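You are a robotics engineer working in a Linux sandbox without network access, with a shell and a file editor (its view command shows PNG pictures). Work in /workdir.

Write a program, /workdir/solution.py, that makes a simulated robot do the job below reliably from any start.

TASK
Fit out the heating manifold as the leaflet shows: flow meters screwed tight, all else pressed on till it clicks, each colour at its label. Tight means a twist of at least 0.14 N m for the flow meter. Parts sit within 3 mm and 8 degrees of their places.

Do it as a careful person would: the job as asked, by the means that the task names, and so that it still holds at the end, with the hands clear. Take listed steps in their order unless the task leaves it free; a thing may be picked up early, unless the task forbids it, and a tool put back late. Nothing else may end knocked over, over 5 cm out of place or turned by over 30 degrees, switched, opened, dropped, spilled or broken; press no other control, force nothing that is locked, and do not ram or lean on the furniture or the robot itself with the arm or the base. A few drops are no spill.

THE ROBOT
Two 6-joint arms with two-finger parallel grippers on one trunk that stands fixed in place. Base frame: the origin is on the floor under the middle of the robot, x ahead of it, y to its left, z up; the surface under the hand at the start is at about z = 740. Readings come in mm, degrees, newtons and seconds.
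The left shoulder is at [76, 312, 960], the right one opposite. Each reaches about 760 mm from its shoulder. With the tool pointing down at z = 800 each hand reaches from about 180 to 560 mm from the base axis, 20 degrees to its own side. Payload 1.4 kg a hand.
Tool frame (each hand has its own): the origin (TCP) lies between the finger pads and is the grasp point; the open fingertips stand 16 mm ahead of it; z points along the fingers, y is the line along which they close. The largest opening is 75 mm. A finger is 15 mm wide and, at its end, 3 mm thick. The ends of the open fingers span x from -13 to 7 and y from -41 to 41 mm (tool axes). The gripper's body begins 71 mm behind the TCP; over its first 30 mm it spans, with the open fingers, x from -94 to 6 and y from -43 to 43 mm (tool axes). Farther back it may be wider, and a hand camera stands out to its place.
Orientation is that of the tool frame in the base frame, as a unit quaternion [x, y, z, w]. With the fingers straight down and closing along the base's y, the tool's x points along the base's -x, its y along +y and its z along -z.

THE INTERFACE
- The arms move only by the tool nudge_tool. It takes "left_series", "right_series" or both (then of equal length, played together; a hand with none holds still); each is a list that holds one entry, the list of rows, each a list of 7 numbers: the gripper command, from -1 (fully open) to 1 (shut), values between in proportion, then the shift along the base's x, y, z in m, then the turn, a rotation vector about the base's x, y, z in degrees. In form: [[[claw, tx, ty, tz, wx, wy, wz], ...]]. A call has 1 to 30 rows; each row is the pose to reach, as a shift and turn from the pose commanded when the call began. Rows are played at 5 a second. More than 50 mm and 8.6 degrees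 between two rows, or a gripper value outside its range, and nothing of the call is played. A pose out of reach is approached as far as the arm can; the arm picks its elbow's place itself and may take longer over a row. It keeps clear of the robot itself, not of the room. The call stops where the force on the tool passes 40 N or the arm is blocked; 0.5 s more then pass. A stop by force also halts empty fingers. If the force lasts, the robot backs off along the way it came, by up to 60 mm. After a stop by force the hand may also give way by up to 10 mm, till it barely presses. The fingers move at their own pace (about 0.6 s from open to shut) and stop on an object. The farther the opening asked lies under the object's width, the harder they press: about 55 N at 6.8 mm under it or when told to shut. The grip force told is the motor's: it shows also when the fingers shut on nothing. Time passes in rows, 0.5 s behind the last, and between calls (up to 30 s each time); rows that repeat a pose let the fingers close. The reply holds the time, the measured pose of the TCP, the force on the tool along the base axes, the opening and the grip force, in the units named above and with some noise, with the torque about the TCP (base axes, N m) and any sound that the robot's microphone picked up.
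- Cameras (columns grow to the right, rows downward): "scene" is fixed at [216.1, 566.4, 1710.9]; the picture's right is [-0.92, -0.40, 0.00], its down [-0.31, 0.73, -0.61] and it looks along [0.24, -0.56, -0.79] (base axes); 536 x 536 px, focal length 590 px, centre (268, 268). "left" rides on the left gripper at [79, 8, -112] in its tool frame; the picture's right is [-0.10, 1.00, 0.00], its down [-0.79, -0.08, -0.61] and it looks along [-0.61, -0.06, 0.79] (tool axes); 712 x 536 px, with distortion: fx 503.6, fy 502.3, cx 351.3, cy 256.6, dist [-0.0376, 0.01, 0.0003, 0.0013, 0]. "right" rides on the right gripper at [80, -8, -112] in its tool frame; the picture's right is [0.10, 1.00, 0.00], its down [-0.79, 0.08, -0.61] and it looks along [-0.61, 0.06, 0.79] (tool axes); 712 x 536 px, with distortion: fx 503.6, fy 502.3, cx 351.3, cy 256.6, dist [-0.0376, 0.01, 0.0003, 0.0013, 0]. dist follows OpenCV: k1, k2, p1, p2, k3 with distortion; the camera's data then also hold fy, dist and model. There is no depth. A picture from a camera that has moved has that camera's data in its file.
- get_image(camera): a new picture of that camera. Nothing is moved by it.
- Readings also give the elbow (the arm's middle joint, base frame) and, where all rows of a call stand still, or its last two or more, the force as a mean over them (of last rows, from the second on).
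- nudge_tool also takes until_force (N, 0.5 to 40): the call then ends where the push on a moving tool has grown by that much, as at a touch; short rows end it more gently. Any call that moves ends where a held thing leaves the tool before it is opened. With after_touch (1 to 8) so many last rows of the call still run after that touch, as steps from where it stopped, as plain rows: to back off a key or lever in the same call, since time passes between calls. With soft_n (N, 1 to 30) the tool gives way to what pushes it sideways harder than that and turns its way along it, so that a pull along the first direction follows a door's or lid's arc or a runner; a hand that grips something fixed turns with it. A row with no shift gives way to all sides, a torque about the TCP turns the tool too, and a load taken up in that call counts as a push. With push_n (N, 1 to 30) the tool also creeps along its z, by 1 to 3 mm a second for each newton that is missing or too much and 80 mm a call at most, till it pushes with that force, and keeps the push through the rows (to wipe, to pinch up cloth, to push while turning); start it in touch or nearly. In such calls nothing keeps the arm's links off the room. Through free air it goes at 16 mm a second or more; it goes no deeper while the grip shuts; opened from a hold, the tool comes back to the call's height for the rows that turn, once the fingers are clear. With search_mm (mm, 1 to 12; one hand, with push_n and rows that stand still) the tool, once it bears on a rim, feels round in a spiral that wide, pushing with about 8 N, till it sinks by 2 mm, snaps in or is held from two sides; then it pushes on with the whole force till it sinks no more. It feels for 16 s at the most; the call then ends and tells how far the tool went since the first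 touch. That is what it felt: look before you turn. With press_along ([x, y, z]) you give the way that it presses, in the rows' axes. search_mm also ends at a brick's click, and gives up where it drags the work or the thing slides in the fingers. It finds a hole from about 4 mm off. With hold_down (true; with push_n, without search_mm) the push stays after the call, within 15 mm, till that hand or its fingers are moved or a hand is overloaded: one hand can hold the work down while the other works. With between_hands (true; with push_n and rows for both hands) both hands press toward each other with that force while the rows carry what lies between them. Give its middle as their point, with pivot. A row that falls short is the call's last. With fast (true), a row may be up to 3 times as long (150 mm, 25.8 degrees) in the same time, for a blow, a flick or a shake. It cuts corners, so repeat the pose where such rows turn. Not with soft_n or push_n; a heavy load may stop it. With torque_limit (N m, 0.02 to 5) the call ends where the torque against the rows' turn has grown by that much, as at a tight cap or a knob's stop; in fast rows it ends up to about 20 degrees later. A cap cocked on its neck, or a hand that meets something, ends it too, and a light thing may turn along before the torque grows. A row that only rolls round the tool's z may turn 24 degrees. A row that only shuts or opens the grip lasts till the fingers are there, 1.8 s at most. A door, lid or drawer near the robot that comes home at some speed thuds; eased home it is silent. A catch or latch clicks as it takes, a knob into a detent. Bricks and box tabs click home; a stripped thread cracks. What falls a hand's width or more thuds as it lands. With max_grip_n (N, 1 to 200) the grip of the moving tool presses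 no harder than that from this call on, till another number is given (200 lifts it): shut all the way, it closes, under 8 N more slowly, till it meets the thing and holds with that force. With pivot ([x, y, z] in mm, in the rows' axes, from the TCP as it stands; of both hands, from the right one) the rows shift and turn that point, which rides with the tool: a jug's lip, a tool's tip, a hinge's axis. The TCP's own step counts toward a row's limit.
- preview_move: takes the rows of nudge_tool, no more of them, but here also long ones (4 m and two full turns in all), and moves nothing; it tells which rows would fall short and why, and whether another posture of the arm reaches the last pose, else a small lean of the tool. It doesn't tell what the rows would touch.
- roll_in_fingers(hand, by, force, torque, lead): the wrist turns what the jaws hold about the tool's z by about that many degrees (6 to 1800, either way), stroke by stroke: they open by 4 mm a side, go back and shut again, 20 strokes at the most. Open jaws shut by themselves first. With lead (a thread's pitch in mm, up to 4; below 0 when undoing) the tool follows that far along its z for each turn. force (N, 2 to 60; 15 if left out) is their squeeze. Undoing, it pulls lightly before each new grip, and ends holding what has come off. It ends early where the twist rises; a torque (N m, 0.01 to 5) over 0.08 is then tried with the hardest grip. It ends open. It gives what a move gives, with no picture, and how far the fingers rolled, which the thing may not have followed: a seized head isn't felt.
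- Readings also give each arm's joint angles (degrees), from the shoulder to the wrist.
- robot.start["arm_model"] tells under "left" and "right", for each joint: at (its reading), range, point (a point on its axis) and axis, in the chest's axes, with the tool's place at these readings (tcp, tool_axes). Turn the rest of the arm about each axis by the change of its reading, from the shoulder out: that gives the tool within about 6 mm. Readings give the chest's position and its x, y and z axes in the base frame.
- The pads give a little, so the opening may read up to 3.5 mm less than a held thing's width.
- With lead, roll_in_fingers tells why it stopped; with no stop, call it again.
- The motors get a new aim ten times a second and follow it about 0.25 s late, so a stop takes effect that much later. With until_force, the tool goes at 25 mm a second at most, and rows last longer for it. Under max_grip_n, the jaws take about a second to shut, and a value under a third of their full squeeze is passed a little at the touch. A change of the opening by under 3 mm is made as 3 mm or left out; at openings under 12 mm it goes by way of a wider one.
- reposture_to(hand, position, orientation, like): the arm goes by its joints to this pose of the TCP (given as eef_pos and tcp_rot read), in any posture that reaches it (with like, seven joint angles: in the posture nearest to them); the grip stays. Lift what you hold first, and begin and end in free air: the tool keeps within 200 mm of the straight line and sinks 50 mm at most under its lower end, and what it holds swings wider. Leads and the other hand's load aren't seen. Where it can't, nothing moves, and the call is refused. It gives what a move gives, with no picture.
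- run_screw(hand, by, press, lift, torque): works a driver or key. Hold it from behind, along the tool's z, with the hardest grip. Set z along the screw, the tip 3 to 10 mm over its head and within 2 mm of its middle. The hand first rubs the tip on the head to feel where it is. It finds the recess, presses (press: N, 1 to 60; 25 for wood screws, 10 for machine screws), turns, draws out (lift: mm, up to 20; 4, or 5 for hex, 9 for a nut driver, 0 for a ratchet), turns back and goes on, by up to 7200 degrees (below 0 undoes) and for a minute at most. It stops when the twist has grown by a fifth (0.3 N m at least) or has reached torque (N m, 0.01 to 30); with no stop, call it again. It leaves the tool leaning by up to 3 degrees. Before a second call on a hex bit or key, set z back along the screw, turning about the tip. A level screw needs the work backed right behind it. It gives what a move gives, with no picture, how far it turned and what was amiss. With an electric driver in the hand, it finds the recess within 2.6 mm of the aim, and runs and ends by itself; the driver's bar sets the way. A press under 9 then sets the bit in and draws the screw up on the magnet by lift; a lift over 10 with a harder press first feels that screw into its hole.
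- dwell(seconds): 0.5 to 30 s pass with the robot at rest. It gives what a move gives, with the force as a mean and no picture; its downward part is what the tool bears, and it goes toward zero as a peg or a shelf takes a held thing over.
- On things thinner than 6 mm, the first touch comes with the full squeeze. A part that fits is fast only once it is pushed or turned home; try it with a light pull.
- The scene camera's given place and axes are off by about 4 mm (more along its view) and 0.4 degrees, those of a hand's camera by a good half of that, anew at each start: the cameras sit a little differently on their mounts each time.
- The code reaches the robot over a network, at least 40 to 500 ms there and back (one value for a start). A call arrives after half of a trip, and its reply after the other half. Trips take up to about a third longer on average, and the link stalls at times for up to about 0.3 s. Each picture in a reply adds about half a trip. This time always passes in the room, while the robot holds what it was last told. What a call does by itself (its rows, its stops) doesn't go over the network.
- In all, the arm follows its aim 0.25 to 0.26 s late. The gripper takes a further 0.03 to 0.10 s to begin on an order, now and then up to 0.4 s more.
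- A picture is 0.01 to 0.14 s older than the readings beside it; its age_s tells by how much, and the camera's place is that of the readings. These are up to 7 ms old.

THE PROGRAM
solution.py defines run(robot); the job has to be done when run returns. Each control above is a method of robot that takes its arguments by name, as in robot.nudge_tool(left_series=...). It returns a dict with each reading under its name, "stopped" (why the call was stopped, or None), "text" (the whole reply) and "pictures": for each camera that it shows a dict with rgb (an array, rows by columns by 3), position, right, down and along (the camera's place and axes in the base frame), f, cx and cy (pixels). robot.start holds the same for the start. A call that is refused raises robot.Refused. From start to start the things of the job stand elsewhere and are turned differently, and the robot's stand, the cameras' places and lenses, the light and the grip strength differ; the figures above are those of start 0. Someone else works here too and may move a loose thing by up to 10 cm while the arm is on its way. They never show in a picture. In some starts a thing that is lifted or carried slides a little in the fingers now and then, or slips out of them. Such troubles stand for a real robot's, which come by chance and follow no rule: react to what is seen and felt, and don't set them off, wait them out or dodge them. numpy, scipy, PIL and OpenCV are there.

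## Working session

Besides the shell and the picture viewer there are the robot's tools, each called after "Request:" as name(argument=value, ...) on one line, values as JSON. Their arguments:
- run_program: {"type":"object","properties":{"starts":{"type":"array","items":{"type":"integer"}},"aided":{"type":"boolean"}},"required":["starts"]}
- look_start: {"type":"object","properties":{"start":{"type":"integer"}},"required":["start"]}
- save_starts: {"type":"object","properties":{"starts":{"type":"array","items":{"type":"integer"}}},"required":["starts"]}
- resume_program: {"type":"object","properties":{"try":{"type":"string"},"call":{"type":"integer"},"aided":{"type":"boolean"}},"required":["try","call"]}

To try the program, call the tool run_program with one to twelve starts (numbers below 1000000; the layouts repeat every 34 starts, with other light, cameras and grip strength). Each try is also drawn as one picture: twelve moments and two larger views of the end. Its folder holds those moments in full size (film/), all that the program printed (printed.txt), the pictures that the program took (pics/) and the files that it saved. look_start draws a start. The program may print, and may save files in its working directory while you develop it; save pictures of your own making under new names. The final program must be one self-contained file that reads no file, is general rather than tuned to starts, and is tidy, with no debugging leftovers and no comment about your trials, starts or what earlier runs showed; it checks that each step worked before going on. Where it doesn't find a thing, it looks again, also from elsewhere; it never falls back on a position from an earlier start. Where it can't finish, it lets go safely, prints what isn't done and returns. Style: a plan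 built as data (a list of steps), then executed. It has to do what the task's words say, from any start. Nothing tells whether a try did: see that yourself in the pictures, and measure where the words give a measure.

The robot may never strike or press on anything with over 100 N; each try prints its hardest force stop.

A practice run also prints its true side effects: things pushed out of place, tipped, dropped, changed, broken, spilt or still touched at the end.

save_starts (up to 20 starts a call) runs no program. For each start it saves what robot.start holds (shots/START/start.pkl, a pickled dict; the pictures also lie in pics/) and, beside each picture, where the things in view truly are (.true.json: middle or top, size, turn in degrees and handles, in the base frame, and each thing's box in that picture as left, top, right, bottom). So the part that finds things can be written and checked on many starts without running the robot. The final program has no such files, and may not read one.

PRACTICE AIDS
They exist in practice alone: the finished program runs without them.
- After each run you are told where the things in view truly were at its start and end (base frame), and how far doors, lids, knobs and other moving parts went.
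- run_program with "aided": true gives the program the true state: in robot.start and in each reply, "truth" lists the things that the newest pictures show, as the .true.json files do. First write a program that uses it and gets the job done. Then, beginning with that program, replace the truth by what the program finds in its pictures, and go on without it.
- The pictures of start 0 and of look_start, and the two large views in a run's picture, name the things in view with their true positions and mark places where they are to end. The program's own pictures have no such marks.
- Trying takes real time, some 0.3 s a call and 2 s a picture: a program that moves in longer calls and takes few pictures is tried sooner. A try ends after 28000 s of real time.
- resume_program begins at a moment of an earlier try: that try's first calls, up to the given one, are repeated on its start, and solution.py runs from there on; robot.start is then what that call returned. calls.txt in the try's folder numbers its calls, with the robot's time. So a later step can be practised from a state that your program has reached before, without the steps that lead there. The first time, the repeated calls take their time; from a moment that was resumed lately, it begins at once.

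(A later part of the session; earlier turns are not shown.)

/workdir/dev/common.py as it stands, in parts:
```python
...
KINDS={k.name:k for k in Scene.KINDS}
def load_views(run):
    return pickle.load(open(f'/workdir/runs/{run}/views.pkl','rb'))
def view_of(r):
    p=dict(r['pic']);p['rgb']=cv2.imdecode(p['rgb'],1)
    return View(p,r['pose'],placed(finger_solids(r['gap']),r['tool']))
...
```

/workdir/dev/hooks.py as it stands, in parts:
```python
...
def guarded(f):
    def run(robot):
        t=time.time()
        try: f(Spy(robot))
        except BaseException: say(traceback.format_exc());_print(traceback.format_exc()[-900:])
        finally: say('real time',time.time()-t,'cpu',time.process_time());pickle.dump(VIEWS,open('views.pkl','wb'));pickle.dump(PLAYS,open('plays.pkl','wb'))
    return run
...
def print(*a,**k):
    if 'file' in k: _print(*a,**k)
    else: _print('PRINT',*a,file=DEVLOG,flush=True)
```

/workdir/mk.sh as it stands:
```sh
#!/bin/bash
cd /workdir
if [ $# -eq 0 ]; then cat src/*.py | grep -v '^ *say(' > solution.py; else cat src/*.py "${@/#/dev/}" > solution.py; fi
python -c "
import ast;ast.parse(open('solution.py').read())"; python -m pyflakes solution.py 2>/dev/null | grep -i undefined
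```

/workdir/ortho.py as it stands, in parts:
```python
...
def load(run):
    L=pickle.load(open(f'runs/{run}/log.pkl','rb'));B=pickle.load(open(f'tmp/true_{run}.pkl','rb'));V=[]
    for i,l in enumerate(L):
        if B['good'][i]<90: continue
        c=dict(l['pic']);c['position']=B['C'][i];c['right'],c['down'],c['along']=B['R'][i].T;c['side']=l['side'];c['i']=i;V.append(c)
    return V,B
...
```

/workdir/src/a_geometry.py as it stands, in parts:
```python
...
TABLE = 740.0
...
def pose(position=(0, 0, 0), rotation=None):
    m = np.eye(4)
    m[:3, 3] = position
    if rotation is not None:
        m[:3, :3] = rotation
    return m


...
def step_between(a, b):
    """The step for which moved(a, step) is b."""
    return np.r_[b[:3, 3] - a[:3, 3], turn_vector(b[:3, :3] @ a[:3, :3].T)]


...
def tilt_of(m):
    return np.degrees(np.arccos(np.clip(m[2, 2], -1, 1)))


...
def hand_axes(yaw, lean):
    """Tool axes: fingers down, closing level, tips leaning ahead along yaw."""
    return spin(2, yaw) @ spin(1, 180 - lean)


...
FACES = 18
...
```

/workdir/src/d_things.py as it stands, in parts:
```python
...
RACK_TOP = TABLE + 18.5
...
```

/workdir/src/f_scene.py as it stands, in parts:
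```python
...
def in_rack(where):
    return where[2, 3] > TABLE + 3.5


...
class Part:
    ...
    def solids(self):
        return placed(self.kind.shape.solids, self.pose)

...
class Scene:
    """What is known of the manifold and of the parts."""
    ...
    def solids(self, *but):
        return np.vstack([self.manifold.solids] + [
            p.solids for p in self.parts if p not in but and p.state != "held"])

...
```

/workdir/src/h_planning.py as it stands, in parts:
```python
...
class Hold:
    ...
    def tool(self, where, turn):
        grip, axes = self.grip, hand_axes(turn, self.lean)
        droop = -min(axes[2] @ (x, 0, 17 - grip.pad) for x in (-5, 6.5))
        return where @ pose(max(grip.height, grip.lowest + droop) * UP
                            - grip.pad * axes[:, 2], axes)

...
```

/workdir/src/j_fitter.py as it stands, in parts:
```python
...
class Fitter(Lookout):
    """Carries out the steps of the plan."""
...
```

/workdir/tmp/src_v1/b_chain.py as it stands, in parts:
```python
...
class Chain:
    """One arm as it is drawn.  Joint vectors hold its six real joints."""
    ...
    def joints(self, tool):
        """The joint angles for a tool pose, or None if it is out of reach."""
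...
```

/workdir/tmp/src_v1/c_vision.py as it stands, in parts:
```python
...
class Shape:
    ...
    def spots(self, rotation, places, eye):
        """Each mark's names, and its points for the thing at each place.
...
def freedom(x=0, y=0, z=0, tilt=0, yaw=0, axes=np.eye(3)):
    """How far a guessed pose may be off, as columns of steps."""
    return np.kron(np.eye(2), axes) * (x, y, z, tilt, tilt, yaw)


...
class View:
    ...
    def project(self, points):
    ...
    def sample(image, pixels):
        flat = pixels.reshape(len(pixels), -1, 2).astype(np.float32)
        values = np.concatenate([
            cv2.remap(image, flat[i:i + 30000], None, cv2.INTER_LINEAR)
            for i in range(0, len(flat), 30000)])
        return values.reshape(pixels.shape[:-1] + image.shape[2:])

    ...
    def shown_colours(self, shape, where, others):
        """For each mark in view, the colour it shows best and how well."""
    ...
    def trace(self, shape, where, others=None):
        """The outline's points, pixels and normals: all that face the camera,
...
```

```bash
cd /workdir; cat dev/hooks.py dev/exp10.py dev/exp12.py dev/common.py dev/drops.py dev/testplan.py dev/show.py dev/zoom.py dev/log.sh dev/sub.py dev/t12.py
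```

```text
# ======================= DEV =======================
import pickle,time,traceback,sys
np.set_printoptions(precision=1,suppress=True,linewidth=200,floatmode='fixed')
DEVLOG=open('dev.txt','w');VIEWS=[];NCALL=[0]
def say(*a):
    print(f'[{NCALL[0]}]',*[round(float(x),2) if isinstance(x,(float,np.floating)) else x for x in a],file=DEVLOG,flush=True)
class Spy:
    def __init__(s,r): s.r=r;s.start=r.start;s.Refused=r.Refused;s.truth=None
    def __getattr__(s,n):
        def f(**k):
            r=getattr(s.r,n)(**k);NCALL[0]+=1
            odd=[l for l in r.get('text','').split('\n') if l and not l.startswith(('stops so','time','left_','right_','chest','left joints','right joints'))]
            if odd and n!='get_image': say('   >>',' / '.join(odd)[:400])
            if 'pictures' in r and n=='get_image': s.pic=r['pictures'][k['camera']];s.truth=r.get('truth')
            return r
        return f
_look=Arm.look
def look(s):
    v=_look(s);p=dict(s.robot.pic);p['rgb']=cv2.imencode('.jpg',p['rgb'],[1,96,cv2.IMWRITE_JPEG_SAMPLING_FACTOR,cv2.IMWRITE_JPEG_SAMPLING_FACTOR_444])[1]
    v.rec=dict(call=NCALL[0],pic=p,side=s.side,pose=v.pose,gap=s.gap,tool=s.tool,truth=s.robot.truth,fits=[],parts=[(q.kind.name,q.colour,q.pose.copy(),q.state) for q in WORKER[0].scene.parts],held=s.held and (s.held.kind.name,s.in_hand.copy()));VIEWS.append(v.rec);return v
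Arm.look=look
_mv=View.move_to
def mv(s,c):
    s.rec['tool']=c@inverse(s.pose)@s.rec['tool'];_mv(s,c);s.rec['pose']=c
View.move_to=mv
_reg=Lookout.register
def reg(s,arm,view):
    c=view.pose;m=_reg(s,arm,view);view.rec['manifold']=m
    if m is None or np.linalg.norm(step_between(c,inverse(m)@view.pose)[:3])>1.5: say('view',len(VIEWS)-1,arm.side,'manifold',None if m is None else step_between(c,inverse(m)@view.pose))
    return m
Lookout.register=reg
WORKER=[None];_init=Lookout.__init__
def init(s,r): WORKER[0]=s;_init(s,r)
Lookout.__init__=init
def guarded(f):
    def run(robot):
        t=time.time()
        try: f(Spy(robot))
        except BaseException: say(traceback.format_exc());_print(traceback.format_exc()[-900:])
        finally: say('real time',time.time()-t,'cpu',time.process_time());pickle.dump(VIEWS,open('views.pkl','wb'));pickle.dump(PLAYS,open('plays.pkl','wb'))
    return run
PLAYS=[];_play=Arm.play
def play(s,aims,**k):
    rec=dict(call=NCALL[0],side=s.side,q0=s.q.copy(),aim0=s.aim.copy(),aims=np.array(aims),links0=s.links,who=sys._getframe(1).f_code.co_name,held=bool(s.held),opts=k,path=np.array(sys._getframe(1).f_locals.get('path',[])),fr=s.friction.copy(),sag=s.sag.copy())
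    r=_play(s,aims,**k);rec.update(q=s.q.copy(),links=s.links,stop=r,F=s.reply[s.side+'_ft_force'],T=s.reply[s.side+'_ft_torque'],time=s.reply['time']);PLAYS.append(rec);return r
Arm.play=play
STARTS={0: [247, 484, 280, -443], 1: [252, 479, 275, -450], 2: [302, 141, 278, -441], 3: [247, 468, 274, -452], 4: [243, 487, 280, -436], 5: [250, 472, 273, -450], 6: [252, 478, 275, -447], 7: [239, 489, 281, -432], 8: [258, 472, 304, -148], 9: [246, 485, 279, -440], 10: [245, 485, 276, -437], 11: [257, 464, 266, -457], 12: [253, 474, 270, -449], 13: [243, 476, 275, -443], 14: [308, 132, 274, -450], 15: [262, 465, 266, -461], 16: [246, 480, 276, -442], 17: [248, 483, 275, -442], 18: [244, 486, 280, -438], 19: [308, 126, 266, -457], 20: [244, 486, 279, -435], 21: [232, 482, 285, -432], 22: [249, 479, 274, -444], 23: [327, 222, 278, -435], 24: [240, 489, 285, -434], 25: [249, 478, 275, -444], 26: [252, 478, 271, -445], 27: [251, 477, 276, -448], 28: [254, 474, 270, -447], 29: [258, 470, 269, -454], 30: [250, 473, 270, -448], 31: [278, 436, 242, -483], 32: [252, 474, 271, -448], 33: [304, 132, 279, -443]}
def which(robot): return min(STARTS,key=lambda s:np.linalg.norm(np.r_[robot.start['left_eef_pos'][:2],robot.start['right_eef_pos'][:2]]-STARTS[s]))

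def ft(arm):
    r=arm.reply;s=arm.side
    return f"F {np.array(r.get(s+'_mean force',r[s+'_ft_force']))} T {(np.array(r[s+'_ft_torque'])*100).round().astype(int)} gap {arm.gap} grip {r[s+'_grip_force']} t {r['time']}"
TN={METER:'flow meter',COLLAR:'lock collar',HEAD:'valve head',GAUGE:'pipe thermometer',HANDLE:'wing handle',VENT:'air vent'}
def tru(arm,kind,near):
    T=[t for t in (getattr(arm.robot,'truth',None) or []) if t['name']==TN[kind]]
    if not T: return None
    t=min(T,key=lambda t:np.linalg.norm(np.array(t['centre'][:2])-apply(inverse(arm.calibration.base),near)[:2]));return [t['centre'],t['yaw'],t['tilt'],t['foot_top_z']]
def note(view,kind,fit):
    if fit: view.rec['fits'].append((kind.name,fit.pose))
    return ''
def show(c): return c and f'{c.part} {c.part.pose[:3,3].round()} t{c.part.tilt} {c.pick.hold.arm.side[0]} g{c.pick.hold.grip.width:.0f}/{c.pick.hold.grip.height} lean {c.pick.hold.lean} {heading(c.pick.tool):.0f}>{heading(c.place.tool):.0f}{" steep"*int(c.pick.steep)} w {c.worth:.1f} to {c.place.where[:2,3]} t{tilt_of(c.place.where):.0f}'
def rel(arm,seat):
    p=arm.part_pose;return np.r_[p[:3,3]-seat[:3,3],step_between(seat,p)[3:]]
LOOKS=[True]
def devlook(w,arm,step,part=None):
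    if not LOOKS[0]: return ''
    v=arm.look();f=w.scene.find_manifold(v,arm.calibration.doubt(*arm.sight));m=f.pose if f else np.eye(4);v.rec['manifold']=m
    kind=(part or arm.held).kind;g=part.pose if part else arm.part_pose;ax=spin(2,heading(arm.tool))
    fit=v.fit(kind.shape,g,freedom(2.5,2,2.5,2.5,5*(kind is HANDLE),ax),w.scene.solids(part),10,apply(g,(0,0,kind.height/2)));note(v,kind,fit)
    ref=step.seat if step else part.pose;p=inverse(m)@fit.pose;v.rec['ref']=ref
    return f"view {len(VIEWS)-1} seen(ahead,left,up) {ax.T@(p[:3,3]-ref[:3,3])} believed {ax.T@((inverse(m)@g)[:3,3]-ref[:3,3])} tilt {tilt_of(p):.1f} yaw {yaw_of(p):.0f} sup {fit.support:.2f} {f is not None} {tru(arm,kind,g[:3,3])}"
_print=print
def print(*a,**k):
    if 'file' in k: _print(*a,**k)
    else: _print('PRINT',*a,file=DEVLOG,flush=True)

STRIP=[False]
def strip_test(w,arm,tool,yaws,done,point):
    if not STRIP[0]: return
    STRIP[0]=False
    for grip in (18,24,32,45,200):
        arm.relax();arm.set_fingers(37);arm.follow([arm.links_for(tool(y)) for y in yaws[done::-1]]);arm.close_in(point,apply(tool(yaws[0]),point),2)
        arm.set_fingers(0,max_grip_n=grip);arm.play([arm.aim]*2);done=8
        for y in np.arange(yaws[0]-4,yaws[8]-1,-4):
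            t=arm.twist([arm.links_for(tool(y))],point);say('strip',grip,yaws[0]-y,t,'lag',wrap(yaw_of(arm.tool)-180-y),ft(arm))
            if 'crack' in arm.sounds: return
_find=Lookout.find
def find(s,kind,colour,wanted,around=None):
    for x,y,sw in ([] if around is None else [(*around[:2],0),(*around[:2],35),(*around[:2],-35)]):
        if len(s.scene.loose(kind,colour))>=wanted: break
        s.scan(s.left if y>60 else s.right,x,y,sw)
    return sorted(s.scene.loose(kind,colour),key=lambda p:-p.clearness)[:wanted]
Lookout.find=find
def main(robot):
    k=which(robot);w=Fitter(robot);w.survey();P=make_plan(w.scene.rooms);STRIP[0]=k==0;LOOKS[0]=False
    say([str(p) for p in w.scene.parts])
    for i,st in enumerate(P):
        w.last_seen=None
        try: w.carry_out(st,sum((o.kind,o.colour)==(st.kind,st.colour) for o in P[i:]));say('DONE',st)
        except Trouble as e: print('FAILED',st,e);say('FAILED',st,e)
    for arm in w.arms: w.park(arm)
run=guarded(main)

def main(robot):
    k=which(robot);w=Fitter(robot);w.survey();rng=np.random.default_rng(k);sc=w.scene;LOOKS[0]=False
    spots=[(-200,170),(-190,60),(-200,-40),(-270,110),(-270,10)]
    jobs=[(GAUGE,1),(METER,1),(VENT,1),(COLLAR,1),(HANDLE,1),(GAUGE,0),(METER,0),(METER,0),(VENT,0),(HEAD,0),(HANDLE,0),(COLLAR,0),(HEAD,0)]
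    for kind,high in jobs:
        P=[p for p in sc.parts if p.kind is kind and p.state=='loose']
        if not P: continue
        p=P[rng.integers(len(P))]
        try:
            c=Planner(w.arms,p,sc.obstacles(p)).to_table(0,None,-np.inf)
            if not c: continue
            w.carry=c;arm=w.pick(c)
            if high:
                s=np.r_[spots.pop(0),TABLE+85];yaw=arm.bearing(s)+rng.uniform(-50,50)
                for lean in (c.pick.hold.lean+rng.choice([-35,35]),c.pick.hold.lean+20,c.pick.hold.lean):
                    t=pose(s,hand_axes(yaw,lean))
                    if arm.links_for(raised(t,40)) is not None and lean<60: break
                w.travel(arm,t)
            at=arm.tool[:3,3];arm.set_fingers(arm.grip.width+12);arm.play([arm.aim]*8)
        except Trouble as e:
            say('TROUBLE',e);arm=next((a for a in w.arms if a.held),None)
            if not arm: continue
            at=arm.tool[:3,3];arm.set_fingers(arm.grip.width+12)
        sc.parts.remove(p);arm.held=None;n=len(VIEWS)
        for swing,lean in ((0,14),(45,4),(-45,4)): w.look_at(arm,(*at[:2],TABLE+20),swing,lean,300)
        T=[t for t in robot.truth or [] if t['name']==TN[kind]];b=apply(inverse(arm.calibration.base),at)
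        t=min(T,key=lambda t:np.linalg.norm(t['centre'][:2]-b[:2]),default=None)
        say('DROP',kind.name,high,'views',n,len(VIEWS)-1,'moved',t and (t['centre'][:2]-b[:2]).round(),t and (t['tilt'],t['yaw'],t['foot_top_z']))
    for arm in w.arms: w.park(arm)
run=guarded(main)
import sys,os,json,glob,pickle
sys.path.insert(0,'/workdir')
for f in sorted(glob.glob('/workdir/src/*.py')): exec(compile(open(f).read(),f,'exec'))
np.set_printoptions(precision=2,suppress=True,linewidth=190,floatmode='fixed')
def things(s):
    T={}
    for f in glob.glob(f'/workdir/shots/{s}/pics/*.true.json'):
        for t in json.load(open(f))['things']: T[(t['name'],*t['centre'])]=t
    T=list(T.values())
    M=sorted([t for t in T if t['name']=='flow meter'],key=lambda t:t['centre'][0])
    if len(M)==4:
        T=[t for t in T if t['name']!='air vent']
        for m in M[2:]: T.append(dict(name='air vent',centre=list(np.array(m['centre'])+spin(2,m['yaw'])@[-61,0,-2]),yaw=m['yaw'],foot_top_z=[747,804]))
    return T
def draw(view,items,scale=1,others=None):
    im=np.clip(view.rgb,0,255).astype(np.uint8)[...,::-1].copy()
    if scale!=1: im=cv2.resize(im,None,fx=scale,fy=scale,interpolation=cv2.INTER_CUBIC)
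    for shape,where,*col in items:
        for u in view.trace(shape,where,np.zeros((0,FACES,4)) if others is None else others)[1]: cv2.circle(im,tuple((((u+.5)*scale-.5)*16).astype(int)),10 if scale==1 else 18,col[0] if col else (0,255,0),-1,cv2.LINE_AA,4)
    return im
def crop(view,items,centre,half=42,size=300,others=None):
    u=view.project(np.array([centre],float))[0];h=half*503/np.linalg.norm(centre-view.eye);s=size/2/h
    A=np.array([[-s,0,size/2+s*u[0]],[0,-s,size/2+s*u[1]]])
    im=cv2.warpAffine(np.clip(view.rgb,0,255).astype(np.uint8)[...,::-1].copy(),A,(size,size),flags=cv2.INTER_CUBIC)
    for shape,where,*col in items:
        for p in view.trace(shape,where,np.zeros((0,FACES,4)) if others is None else others)[1]: cv2.circle(im,tuple(((A[:,:2]@p+A[:,2])*16).astype(int)),14,col[0] if col else (0,255,0),-1,cv2.LINE_AA,4)
    return im
def sheet(ims,cols,path='/workdir/tmp/a.png'):
    ims=list(ims);ims+=[np.zeros_like(ims[0])]*(-len(ims)%cols)
    cv2.imwrite(path,np.vstack([np.hstack(ims[i:i+cols]) for i in range(0,len(ims),cols)]))
def true_views(s):
    L=pickle.load(open(f'/workdir/runs/005_start{s}/log.pkl','rb'));B=pickle.load(open(f'/workdir/tmp/true_005_start{s}.pkl','rb'))
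    for i,l in enumerate(L):
        if B['good'][i]<90: continue
        side=l['side'];p=l['pic'];C=pose(B['C'][i],B['R'][i]);mount=inverse(Chain(side).tool(np.delete(l['r'][side+'_joint angles'],2)))@pose(p['position'],np.c_[p['right'],p['down'],p['along']])
        yield i,l,C,placed(finger_solids(75),C@inverse(mount))
NOTHING=np.zeros((0,FACES,4))
KIND={'flow meter':METER,'lock collar':COLLAR,'valve head':HEAD,'pipe thermometer':GAUGE,'wing handle':HANDLE,'air vent':VENT}
M0S={0:pose((534.6,-77.3,0)),1:pose((533.8,-79,0)),3:pose((535,-77,0))}
def calibrated_views(s):
    """views of dataset s in the world of my own calibration; also the world->base transform guess"""
    f=f'/workdir/tmp/calviews{s}.pkl';D=list(true_views(s))
    if not os.path.exists(f):
        sc=Scene();out={}
        for side,order in(('left',[28,26,25,18,10,30,24,35,4,23,16]),('right',[56,57,55,64,67,80,81,53,79,58,62])):
            cal=Calibration(Chain(side));c=cal.chain;R={}
            for i,l,C,F in D:
                if l['side']!=side: continue
                p=l['pic'];q=np.delete(l['r'][side+'_joint angles'],2);R[i]=(q,cal.terms(q,q-l['cmd']),inverse(c.tool(q))@pose(p['position'],np.c_[p['right'],p['down'],p['along']])),p
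            for i in order:
                if i not in R: continue
                rd,p=R[i];cam=cal.camera(*rd)[0];v=View(p,cam,placed(finger_solids(75),cam@inverse(rd[2])));fit=sc.find_manifold(v,cal.doubt(*rd))
                if fit is None: print('lost',s,i);continue
                cal.learn(*rd,inverse(fit.pose)@cam,fit.information);sc.read_labels(v,fit.pose)
            for i,(rd,p) in R.items(): out[i]=(cal.camera(*rd)[0],rd[2])
        print(sc.rooms,[{k:round(float(x),1) for k,x in v.items()} for v in sc.votes]);pickle.dump(out,open(f,'wb'))
    out=pickle.load(open(f,'rb'))
    for i,l,C,F in D: yield i,View(l['pic'],out[i][0],placed(finger_solids(75),out[i][0]@inverse(out[i][1])))
KINDS={k.name:k for k in Scene.KINDS}
def load_views(run):
    return pickle.load(open(f'/workdir/runs/{run}/views.pkl','rb'))
def view_of(r):
    p=dict(r['pic']);p['rgb']=cv2.imdecode(p['rgb'],1)
    return View(p,r['pose'],placed(finger_solids(r['gap']),r['tool']))
def label(im,t):
    cv2.putText(im,str(t),(4,16),0,.5,(0,0,0),3);cv2.putText(im,str(t),(4,16),0,.5,(255,255,255),1);return im
from common import *
import re
def drops():
    for s in (35,40,45,46):
        run=f'022_start{s}';V=load_views(run)
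        for l in open(f'/workdir/runs/{run}/dev.txt'):
            m=re.search(r'DROP (.*) (\d) views (\d+) (\d+)',l)
            if m: yield s,KINDS[m[1]],int(m[2]),[V[i] for i in range(int(m[3]),int(m[4])+1)],int(m[3])
def target(r):
    c=r['pose'][:3,3];d=r['tool'][:3,:3]@spin(1,-21)[:,2];return c+d*(TABLE+20-c[2])/d[2]
if __name__=='__main__':
  want=sys.argv[1].split(',')
  sheet([label(crop(view_of(R[1]),[],target(R[1]),125,250)[:190],f'{s} {k.name} {h} {n+1}') for s,k,h,R,n in sorted(drops(),key=lambda d:d[1].name) if any(w in k.name for w in want)],6)
from common import *
from t3 import truth_world
import time
say=lambda *a:None
_h=open('/workdir/dev/hooks.py').read();exec(_h[_h.index('def show(c)'):_h.index('def rel')])
class Fake:
    def __init__(s,k): s.start=pickle.load(open(f'/workdir/shots/{k}/start.pkl','rb'))
def fitter(k):
    w=Fitter(Fake(k));sc=w.scene
    for a in w.arms: a.calibration.root=pose(a.chain.root-(534.6,-77.3-90*(k==31),0))
    cols={HEAD:list(ROOM_COLOURS),GAUGE:['red','blue'],HANDLE:['red','blue']}
    T=sorted(truth_world(k),key=lambda t:t[1][0]);rng=np.random.default_rng(k);rng.shuffle(cols[HEAD])
    for kind,c,yaw in T: sc.parts.append(Part(kind,cols[kind].pop(0) if kind in cols else '',upright((*c[:2],RACK_TOP-kind.spigot if kind.spigot else TABLE),yaw)))
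    sc.outline_rack();return w
def world(k): w=fitter(k);return w.arms,w.scene
def put(arm,links):
    arm.q=arm.aim=links-arm.calibration.errors(links,np.zeros(6))
def dry(w,st,log):
    sc=w.scene
    for n in range(7):
        t=time.time()
        try: c=w.choose(sc.loose(st.kind,st.colour),st.seat)
        except Trouble as e: log('  NOWAY',st,[p.pose[:2,3].round() for p in sc.loose(st.kind,st.colour)]);sc.parts.remove(sc.loose(st.kind,st.colour)[0]);return
        p=c.part;b=c.place.where;arm=c.pick.hold.arm;bad=''
        put(arm,Arm.PARKED);arm.opening=arm.gap=c.pick.hold.grip.width+14
        try:
            R=route(arm,c.pick.before(60),sc.obstacles());m=room(arm,map(arm.tool_at,R),sc.obstacles());arm.held=p;p.state='held';arm.in_hand=inverse(c.place.tool)@b;arm.opening=0;arm.gap=c.pick.hold.grip.width;put(arm,arm.links_for(c.pick.lifted(35)))
            R=route(arm,arm.tool_for(raised(b,st.kind.rim+30 if b is st.seat else 20)),sc.obstacles());m=min(m,room(arm,map(arm.tool_at,R),sc.obstacles()))
            if m<3: bad=f'TIGHT {m:.0f}'
        except Trouble as e: bad=f'ROUTE {e} {arm.held}'
        log('  ',show(c),f'{time.time()-t:.0f}s',bad)
        arm.held=None;p.state='loose';p.pose=b
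        if b is st.seat: p.state='fast';return
    log('  LOOP',st);p.pose,p.state=st.seat,'fast'
if __name__=='__main__':
  for k in map(int,sys.argv[1:]):
    w=fitter(k);print('layout',k)
    for st in make_plan(ROOM_COLOURS): dry(w,st,lambda *a:print(k,*a,flush=True))
# python dev/show.py run:idx,idx ... [-s scale] [-n]
from common import *
ims=[];scale=.6;plain='-n' in sys.argv
if '-s' in sys.argv: scale=float(sys.argv[sys.argv.index('-s')+1])
for a in sys.argv[1:]:
    if ':' not in a: continue
    run,idx=a.split(':');V=load_views(run)
    for i in map(int,idx.split(',')):
        r=V[i];v=view_of(r);items=[(KINDS[k].shape,p) for k,c,p,s in r['parts'] if s!='held']
        if r['held']: items.append((KINDS[r['held'][0]].shape,r['tool']@r['held'][1],(255,255,0)))
        items+=[(KINDS[k].shape,p,(255,0,255)) for k,p in r['fits']]
        ims.append(label(draw(v,[] if plain else items,scale),f'{run[-7:]} {i}'))
sheet(ims,max(1,int(1500/712/scale)))
# python dev/zoom.py run:idx,idx ... [-n] [-h half] [-z size]: crops round the tool point
from common import *
ims=[];plain='-n' in sys.argv
opt=lambda k,d: float(sys.argv[sys.argv.index(k)+1]) if k in sys.argv else d
half=opt('-h',45);size=int(opt('-z',300))
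for a in sys.argv[1:]:
    if ':' not in a: continue
    run,idx=a.split(':');V=load_views(run)
    for i in map(int,idx.split(',')):
        r=V[i];v=view_of(r);items=[(KINDS[k].shape,p,(255,0,255)) for k,p in r['fits']]
        c=apply(r['fits'][0][1],(0,0,KINDS[r['fits'][0][0]].height*.35)) if r['fits'] else apply(r['tool'],(0,0,opt('-a',25)))
        if r.get('manifold') is not None: items.append((Scene().manifold,r['manifold'],(0,255,0)))
        ims.append(label(crop(v,[] if plain else items,c,half,size,np.vstack([placed(s.solids,p) for s,p,_ in items]) if items else None),f'{run[-7:]} {i}'))
sheet(ims,min(len(ims),1500//size))
#!/bin/bash
# compact view of a dev log: log.sh run from to
awk -F'[][]' -v a=$2 -v b=$3 '$2>=a && $2<=b' /workdir/runs/$1/dev.txt | grep -v "\] turn \|DEV $\|\] strip" | sed 's/ F \[.*gap/ gap/; s/ t [0-9.]*//; s/  */ /g' | cut -c1-${4:-150}
def sub(path,*pairs):
    path='/workdir/'+path;s=open(path).read()
    for a,b in pairs:
        assert a in s,(path,a)
        s=s.replace(a,b)
    open(path,'w').write(s)
def between(path,a,b,new):
    path='/workdir/'+path;s=open(path).read();i=s.index(a);j=s.index(b,i) if b else len(s)
    open(path,'w').write(s[:i]+new+s[j:])
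from testplan import *
# which righting carries exist, by kind, tilt, place and heading
arms,sc=world(1);sc.parts=[]
seats={st.kind:st.seat for st in make_plan(ROOM_COLOURS)[::-1]}
for kind in Scene.KINDS:
  for tilt in kind.tilts:
    for spot in ((-185,70),(0,-330)):
        t=time.time();row=[]
        for yaw in ([0] if tilt==180 and kind is not HANDLE else range(45,360,90)):
            p=Part(kind,'',upright((*spot,TABLE),yaw)@kind.resting(tilt));P=Planner(arms,p,sc.obstacles())
            if tilt<170: 
                a=P.carry(p.pose,seats[kind],-60) if kind is not GAUGE else None;b=max(filter(None,[P.carry(p.pose,w,-60) for w in P.rests((-185,70,TABLE),0)]),key=lambda c:c.worth,default=None)
            else: a=None;b=max(filter(None,[P.carry(p.pose,w,-60) for w in P.rests((-185,70,TABLE),90)]),key=lambda c:c.worth,default=None)
            row.append('/'.join(f'h{c.pick.hold.grip.height},{c.pick.hold.lean}:{c.worth:.0f}' if c else '-' for c in(a,b)))
        print(kind.name[:6],tilt,spot,*row,f'{time.time()-t:.0f}s',flush=True)
```

```bash
cd /workdir; grep -n "TROUBLE" runs/022_start*/dev.txt | cut -c1-200; dev/log.sh 022_start35 280 296; cd dev; python show.py 022_start46:23 022_start45:53 022_start40:77 -s 0.7
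```

```text
runs/022_start35/dev.txt:27:[98] TROUBLE the left arm was stopped: stopped in row 9 (left hand): the held thing left the tool; the commanded pose is now the measured one
runs/022_start35/dev.txt:35:[119] TROUBLE the right arm was stopped: out of reach
runs/022_start35/dev.txt:43:[138] TROUBLE the right arm was stopped: out of reach
runs/022_start35/dev.txt:92:[293] TROUBLE the fingers missed the part
runs/022_start40/dev.txt:63:[231] TROUBLE the part is not where it was
runs/022_start45/dev.txt:37:[154] TROUBLE the part is not where it was
runs/022_start46/dev.txt:9:[51] TROUBLE the part is not where it was
[280] pick 95 green valve head [ 0.4 -0.7 -0.1 0.0 0.0 0.0] 0.85 
[282] pick 96 green valve head [ 0.1 -0.4 0.0 0.0 0.0 0.0] 1.05 
[290] at [ -8.9 2.3 -26.7 0.5 1.8 -0.0] gap 55.0 grip 0.2
[291] shut [-18.5 1.3 -14.0 -0.3 3.6 -0.3] gap 0.0 grip 39.9
[293] TROUBLE the fingers missed the part
[294] real time 411.08 cpu 29.6
```

View /workdir/tmp/a.png

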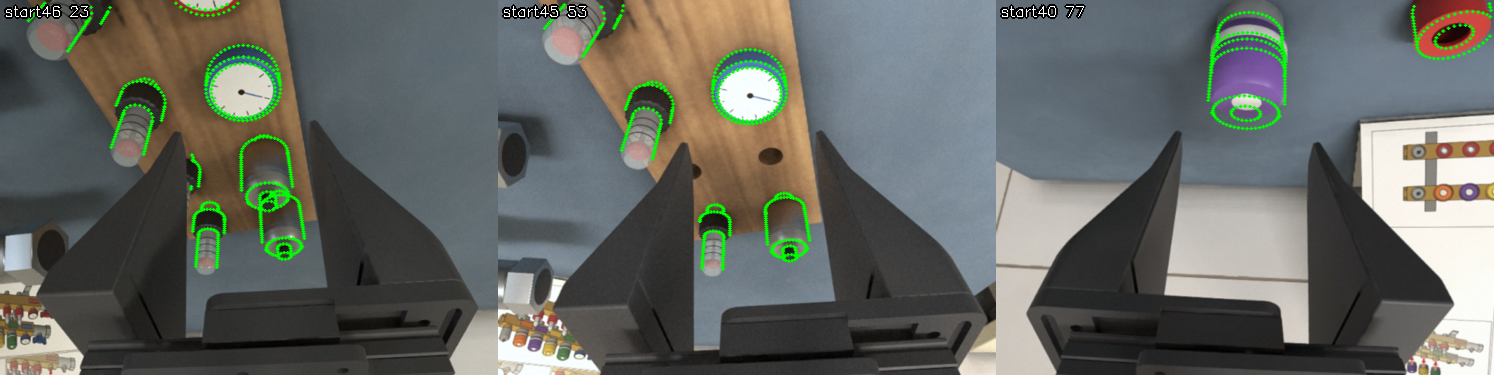

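```bash
cd /workdir/dev; cat > t13.py <<'E'
from common import *
for run,i,name,col in (('022_start46',23,'thermometer','blue'),('022_start45',53,'thermometer','blue'),('022_start40',77,'valve head','purple')):
    r=load_views(run)[i];v=view_of(r);sc=Scene();sc.parts=[Part(KINDS[k],c,p,s) for k,c,p,s in r['parts']]
    p=next(p for p in sc.parts if str(p)==f'{col} {name}');kind=p.kind
    others=sc.solids(p);level=RACK_TOP if in_rack(p.pose) else TABLE
    others=np.vstack([others,[[(0,0,1,0.5-level)]*FACES]])
    fit=v.fit(kind.shape,p.pose,freedom(4,4,1.5),others,10)
    print(run,fit.support,fit.count,(v.trace(kind.shape,fit.pose)[0][:,2]>=level-.5).sum(),v.shown_colours(kind.shape,fit.pose,others),step_between(p.pose,fit.pose),'lean',180-tilt_of(r['tool']))
    names,(pts,)=kind.shape.spots(fit.pose[:3,:3],fit.pose[None,:3,3],v.eye)[0]
    u=v.project(pts);print(np.array([v.sample(t,u[None])[0] for t in v.tones]).round(2))
E
python t13.py; ./log.sh 022_start35 283 293 250;  grep -n ">>" ../runs/022_start35/dev.txt | cut -c1-330
```

```text
022_start46 0.9002543399918642 104 104 {0: (np.float32(0.45927733), 'blue'), 1: (np.float32(1.0), 'white')} [ 0.09 -0.99 -0.68  0.00  0.00  0.00] lean 10.102257666772857
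[[228.51 221.41 220.33 225.77 261.16 221.50 219.81 220.27 223.21 222.40]
 [  0.29   0.46   0.47   0.35   0.17   0.42   0.47   0.50   0.42   0.34]
 [107.13  99.90  77.77  70.21  66.63 131.23 110.86  88.65  81.34  87.33]
 [  0.79   0.72   0.58   0.54   0.51   0.95   0.77   0.63   0.61   0.66]]
022_start45 0.8976593268782432 129 129 {0: (np.float32(0.45351562), 'blue'), 1: (np.float32(1.0), 'white')} [-0.04  0.31 -0.44  0.00  0.00  0.00] lean 10.14469580842919
[[235.16 223.44 222.87 227.18 311.88 224.39 221.29 221.37 227.01 230.24]
 [  0.26   0.44   0.45   0.33   0.12   0.40   0.46   0.48   0.39   0.29]
 [135.17 127.22 117.66 102.19  90.23 162.08 135.93 124.22 113.66 122.79]
 [  0.78   0.70   0.65   0.57   0.50   0.93   0.74   0.67   0.62   0.67]]
022_start40 0.3687648173217435 216 216 {0: (np.float32(0.8), 'purple'), 1: (np.float32(0.16666667), 'white')} [-6.26  0.44  2.74  0.00  0.00  0.00] lean 33.91981931237757
[[269.20 268.16 266.75 267.08 268.13 269.55 269.50 268.69 267.66 269.03 271.52  93.52  46.00  47.00 271.93]
 [  0.47   0.48   0.48   0.46   0.45   0.44   0.44   0.45   0.44   0.43   0.40   0.05   0.05   0.05   0.38]
 [162.40 161.86 149.77 129.61 111.73 170.83 171.11 161.83 150.42 126.24 141.40 220.90 231.59 213.33 137.61]
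 [  1.10   1.08   1.00   1.00   0.94   1.16   1.09   1.03   1.09   1.05   0.98   1.47   1.55   1.54   1.07]]
[290] at [ -8.9 2.3 -26.7 0.5 1.8 -0.0] gap 55.0 grip 0.2
[291] shut [-18.5 1.3 -14.0 -0.3 3.6 -0.3] gap 0.0 grip 39.9
[293] TROUBLE the fingers missed the part
26:[98]    >> heard: thud / stopped in row 9 (left hand): the held thing left the tool; the commanded pose is now the measured one
34:[118]    >> right hand out of reach, approached as far as the arm can: row 5 (row 5: the arm would meet the robot's body; short by 11.0 mm and 0.0 degrees)
42:[137]    >> right hand out of reach, approached as far as the arm can: row 27 (row 27: the arm would meet the robot's body; short by 14.0 mm and 0.0 degrees)
44:[139]    >> heard: thud
```

```bash
cd /workdir/dev; cat > t14.py <<'E'
from common import *
P=pickle.load(open('/workdir/runs/022_start35/plays.pkl','rb'))
np.set_printoptions(precision=1)
for p in P:
    if 116<=p['call']<=120 or 135<=p['call']<=141 or 278<=p['call']<=293: print(p['call'],p['side'][0],p['who'],'aim',p['aims'][-1],'q-aim',p['q']-p['aims'][-1],Chain(p['side']).tool(p['q'])[:3,3],p['stop'] and p['stop'][:30])
E
python t14.py; sed -n 116,122p ../runs/022_start35/calls.txt | cut -c1-200
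```

```text
116 r follow aim [ 61.9  17.4 134.9 -11.5 106.1  13.0] q-aim [-0.7 -5.2 -2.9  7.5 -1.1 -0.2] [275.8  22.5 844.6] out of reach
119 r set_fingers aim [ 61.2  12.2 132.0  -4.0 105.0  12.8] q-aim [-0.0 -0.0  0.0  0.0 -0.0  0.0] [276.0  22.3 844.6] None
120 r follow aim [ 56.3   9.9 105.4  52.6  89.6  -4.5] q-aim [ 0.3  0.9  1.5 -0.4  0.9  0.3] [236.2 -40.6 914.8] None
136 r follow aim [ 59.6   6.5 147.1  -4.3 124.4  37.2] q-aim [-0.7 -7.3 -3.3 10.9 -1.4 -0.7] [271.9 -81.8 850.3] out of reach
138 r set_fingers aim [ 58.9  -0.9 143.8   6.6 123.0  36.5] q-aim [ 0.0 -0.0 -0.0 -0.0 -0.0  0.0] [271.8 -81.7 850.3] None
139 r follow aim [ 46.3  -7.8 124.4  50.9  89.4  -4.5] q-aim [ 0.4  0.4  1.4 -0.8  0.8  0.6] [ 223.7 -131.4  913.8] None
141 r follow aim [ 45.3   9.5 106.1  64.8  86.7 -50.6] q-aim [ 0.3 -1.0  1.6 -1.0  0.8  0.5] [ 272.6 -120.2  925.4] None
278 r follow aim [-9.0 47.0 69.5 43.3 89.4 -5.9] q-aim [ 0.2  2.0 -1.1  1.4  0.9  0.5] [ 549.9 -381.4  832.0] None
280 r follow aim [-8.7 55.8 63.9 41.1 89.9 -5.6] q-aim [-0.0 -1.1  0.8  1.4  0.4  0.1] [ 564.2 -382.6  802.8] None
282 r follow aim [-8.6 60.1 61.1 39.6 90.0 -5.3] q-aim [-0.1 -3.2  0.2  1.6  0.6 -0.2] [ 582.4 -385.9  801.3] None
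283 r settle aim [-8.6 60.1 61.1 41.2 89.9 -5.3] q-aim [-0.1 -2.8 -0.7  0.8  0.8 -0.2] [ 582.3 -385.9  801.4] None
284 r settle aim [-8.6 60.1 61.1 41.9 89.7 -5.3] q-aim [-0.1 -2.8 -0.7  0.2  1.0 -0.2] [ 582.1 -386.3  801.3] None
285 r settle aim [-8.6 60.1 61.1 42.1 89.1 -5.3] q-aim [-0.1 -2.8 -0.6 -0.1  1.5 -0.2] [ 582.1 -386.1  801.3] None
286 r settle aim [-8.6 60.1 61.1 42.2 88.6 -5.3] q-aim [-0.1 -2.7 -0.9 -0.0  1.9 -0.2] [ 582.4 -385.6  801.5] None
287 r settle aim [-8.6 60.1 61.1 42.6 88.4 -5.3] q-aim [-0.2 -2.7 -0.8 -0.5  2.0 -0.3] [ 582.1 -386.0  801.5] None
288 r lower aim [-8.6 61.9 61.1 42.6 88.4 -5.3] q-aim [-0.2 -4.2 -1.4  0.1  1.9 -0.3] [ 582.1 -385.7  800.9] None
289 r lower aim [-8.6 62.2 61.1 42.6 88.4 -5.3] q-aim [-0.1 -4.6 -1.3  0.1  1.9 -0.3] [ 581.8 -384.7  800.9] None
290 r set_fingers aim [-8.6 62.2 61.1 42.6 88.4 -5.3] q-aim [-0.1 -2.8 -1.4 -3.1  0.8 -0.2] [ 591.1 -383.3  788.4] None
291 r set_fingers aim [-8.6 62.2 61.1 42.6 88.4 -5.3] q-aim [-0.0 -1.1 -0.4 -0.9  0.3 -0.2] [ 571.6 -378.1  767.0] None
292 r follow aim [-8.9 47.0 69.4 45.7 89.1 -5.5] q-aim [ 0.2  1.7 -1.1 -0.3 -0.2  0.0] [ 549.0 -376.1  833.8] None
293 r follow aim [-36.3   3.1  95.1  82.6  90.2 -24.2] q-aim [ 0.2  1.0 -0.6 -0.6 -0.4  0.2] [ 249.8 -460.0 1006.1] None
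116 244.2 s get_image
117 251.3 s nudge_tool
118 253.0 s nudge_tool
119 253.9 s reposture_to
120 255.3 s nudge_tool
121 258.9 s nudge_tool
122 259.1 s get_image
```

```bash
cd /workdir/dev; python show.py 022_start35:95,96 -s 1; python - <<'E'
from common import *
V=load_views('022_start35')
for i in (95,96):
    r=V[i];print(r['call'],r['gap'],r['tool'][:3,3],180-tilt_of(r['tool']))
print([(k,c,p[:3,3].round()) for k,c,p,s in V[96]['parts']])
print([(t['name'],t['centre'],t['tilt']) for t in V[96]['truth']])
E
```

```text
280 55.0 [  13.21 -306.61  838.54] 21.611464386973438
282 55.0 [  27.22 -309.57  810.23] 21.778201380492078
[('flow meter', '', array([-20.00, 325.00, 747.00])), ('lock collar', '', array([-243.00, -130.00,  741.00])), ('valve head', 'yellow', array([-159.00, -327.00,  743.00])), ('valve head', 'orange', array([ -40.00, -297.00,  742.00])), ('valve head', 'green', array([  38.00, -310.00,  741.00])), ('lock collar', '', array([  53.00, -225.00,  741.00]))]
[('flow meter', [232.0, 266.0, 752.0], 99), ('flow meter', [478.0, 244.0, 770.0], 94), ('flow meter', [521.0, 246.0, 777.0], 0), ('flow meter', [331.0, 35.0, 752.0], 99), ('lock collar', [292.0, -206.0, 750.0], 0), ('lock collar', [340.0, 93.0, 757.0], 90), ('lock collar', [586.0, -301.0, 750.0], 0), ('lock collar', [661.0, -334.0, 757.0], 90), ('valve head', [574.0, -385.0, 766.0], 0), ('valve head', [378.0, -403.0, 766.0], 0), ('valve head', [573.0, -428.0, 766.0], 180), ('valve head', [496.0, -374.0, 766.0], 0), ('pipe thermometer', [310.0, 127.0, 752.0], 180), ('pipe thermometer', [454.0, 301.0, 759.0], 0), ('wing handle', [484.0, -466.0, 752.0], 0), ('wing handle', [393.0, -17.0, 747.0], 90)]
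```

View /workdir/tmp/a.png

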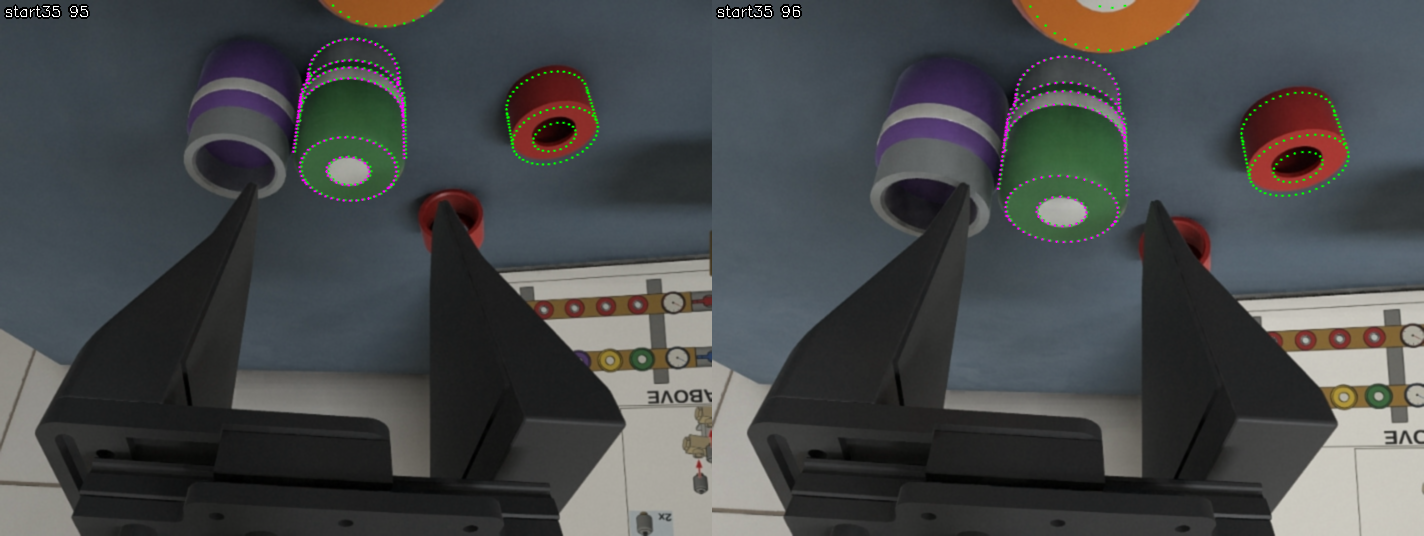

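```bash
cd /workdir; grep -h "left the tool" runs/0*/dev.txt | grep ">>" | cut -c1-120; grep -l "left the tool" runs/0*/dev.txt; cat > dev/exp13.py <<'E'

def main(robot):
    w=Fitter(robot);rng=np.random.default_rng(1);out=[]
    for n in range(700):
        arm=w.arms[n%2];s=1 if arm.side=='left' else -1
        while True:
            p=np.array([rng.uniform(170,400),s*rng.uniform(-200,350),rng.uniform(750,950)]);b=np.degrees(np.arctan2(p[1]-300*s,p[0]-60))
            q=arm.chain.joints(pose(p,hand_axes(b+rng.uniform(-80,80),rng.uniform(-30,66))))
            if q is not None: break
        start=arm.chain.tool(arm.q);rows=[[0,*(st[:3]/1000),*st[3:]] for st in (step_between(start,arm.chain.tool(x)) for x in np.linspace(arm.q,q,7)[1:])]
        try: t=robot.r.preview_move(**{arm.side+'_series':[rows]})['text']
        except robot.Refused as e: t='REF '+str(e)
        out.append((arm.side,arm.q,q,t))
    pickle.dump(out,open('prev.pkl','wb'))
run=guarded(main)
E
./mk.sh hooks.py exp13.py
```

```text
[114]    >> stopped in row 6 (right hand): the held thing left the tool; the commanded pose is now the measured one
[527]    >> stopped in row 5 (right hand): the held thing left the tool; the commanded pose is now the measured one
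[98]    >> heard: thud / stopped in row 9 (left hand): the held thing left the tool; the commanded pose is now the measu
runs/015_start1/dev.txt
runs/020_start0/dev.txt
runs/022_start35/dev.txt
```

Request:
run_program(starts=[35])

```text
start 35: the program ran to its end; ended at 157 s after 700 calls; force stops 0; side effects: none; picture: runs/023_start35/film.png
truly, at the start (base frame, mm): flow meter middle [393.0, 236.0, 777.0], turned -85.0 degrees; flow meter middle [455.0, 242.0, 777.0], turned -85.0 degrees; flow meter middle [516.0, 248.0, 777.0], turned -85.0 degrees; flow meter middle [578.0, 253.0, 777.0], turned -85.0 degrees; lock collar middle [292.0, -206.0, 750.0], turned -122.0 degrees; lock collar middle [500.0, -304.0, 750.0], turned -64.0 degrees; lock collar middle [586.0, -301.0, 750.0], turned -104.0 degrees; lock collar middle [641.0, -330.0, 750.0], turned -93.0 degrees; valve head middle [574.0, -386.0, 766.0], turned -78.0 degrees; valve head middle [378.0, -403.0, 766.0], turned -102.0 degrees; valve head middle [688.0, -400.0, 766.0], turned -60.0 degrees; valve head middle [496.0, -374.0, 766.0], turned -66.0 degrees; pipe thermometer middle [387.0, 296.0, 759.0], turned -85.0 degrees; pipe thermometer middle [449.0, 302.0, 759.0], turned -85.0 degrees; wing handle middle [471.0, -465.0, 752.0], turned -79.0 degrees; wing handle middle [574.0, -483.0, 752.0], turned -123.0 degrees
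truly, at the end (base frame, mm): flow meter middle [393.0, 236.0, 777.0], turned -85.0 degrees; flow meter middle [455.0, 242.0, 777.0], turned -85.0 degrees; flow meter middle [516.0, 248.0, 777.0], turned -85.0 degrees; flow meter middle [578.0, 253.0, 777.0], turned -85.0 degrees; lock collar middle [292.0, -206.0, 750.0], turned -122.0 degrees; lock collar middle [500.0, -304.0, 750.0], turned -64.0 degrees; lock collar middle [586.0, -301.0, 750.0], turned -104.0 degrees; lock collar middle [641.0, -330.0, 750.0], turned -93.0 degrees; valve head middle [574.0, -386.0, 766.0], turned -78.0 degrees; valve head middle [378.0, -403.0, 766.0], turned -102.0 degrees; valve head middle [688.0, -400.0, 766.0], turned -60.0 degrees; valve head middle [496.0, -374.0, 766.0], turned -66.0 degrees; pipe thermometer middle [387.0, 296.0, 759.0], turned -85.0 degrees; pipe thermometer middle [449.0, 302.0, 759.0], turned -85.0 degrees; wing handle middle [471.0, -465.0, 752.0], turned -79.0 degrees; wing handle middle [574.0, -483.0, 752.0], turned -123.0 degrees
```

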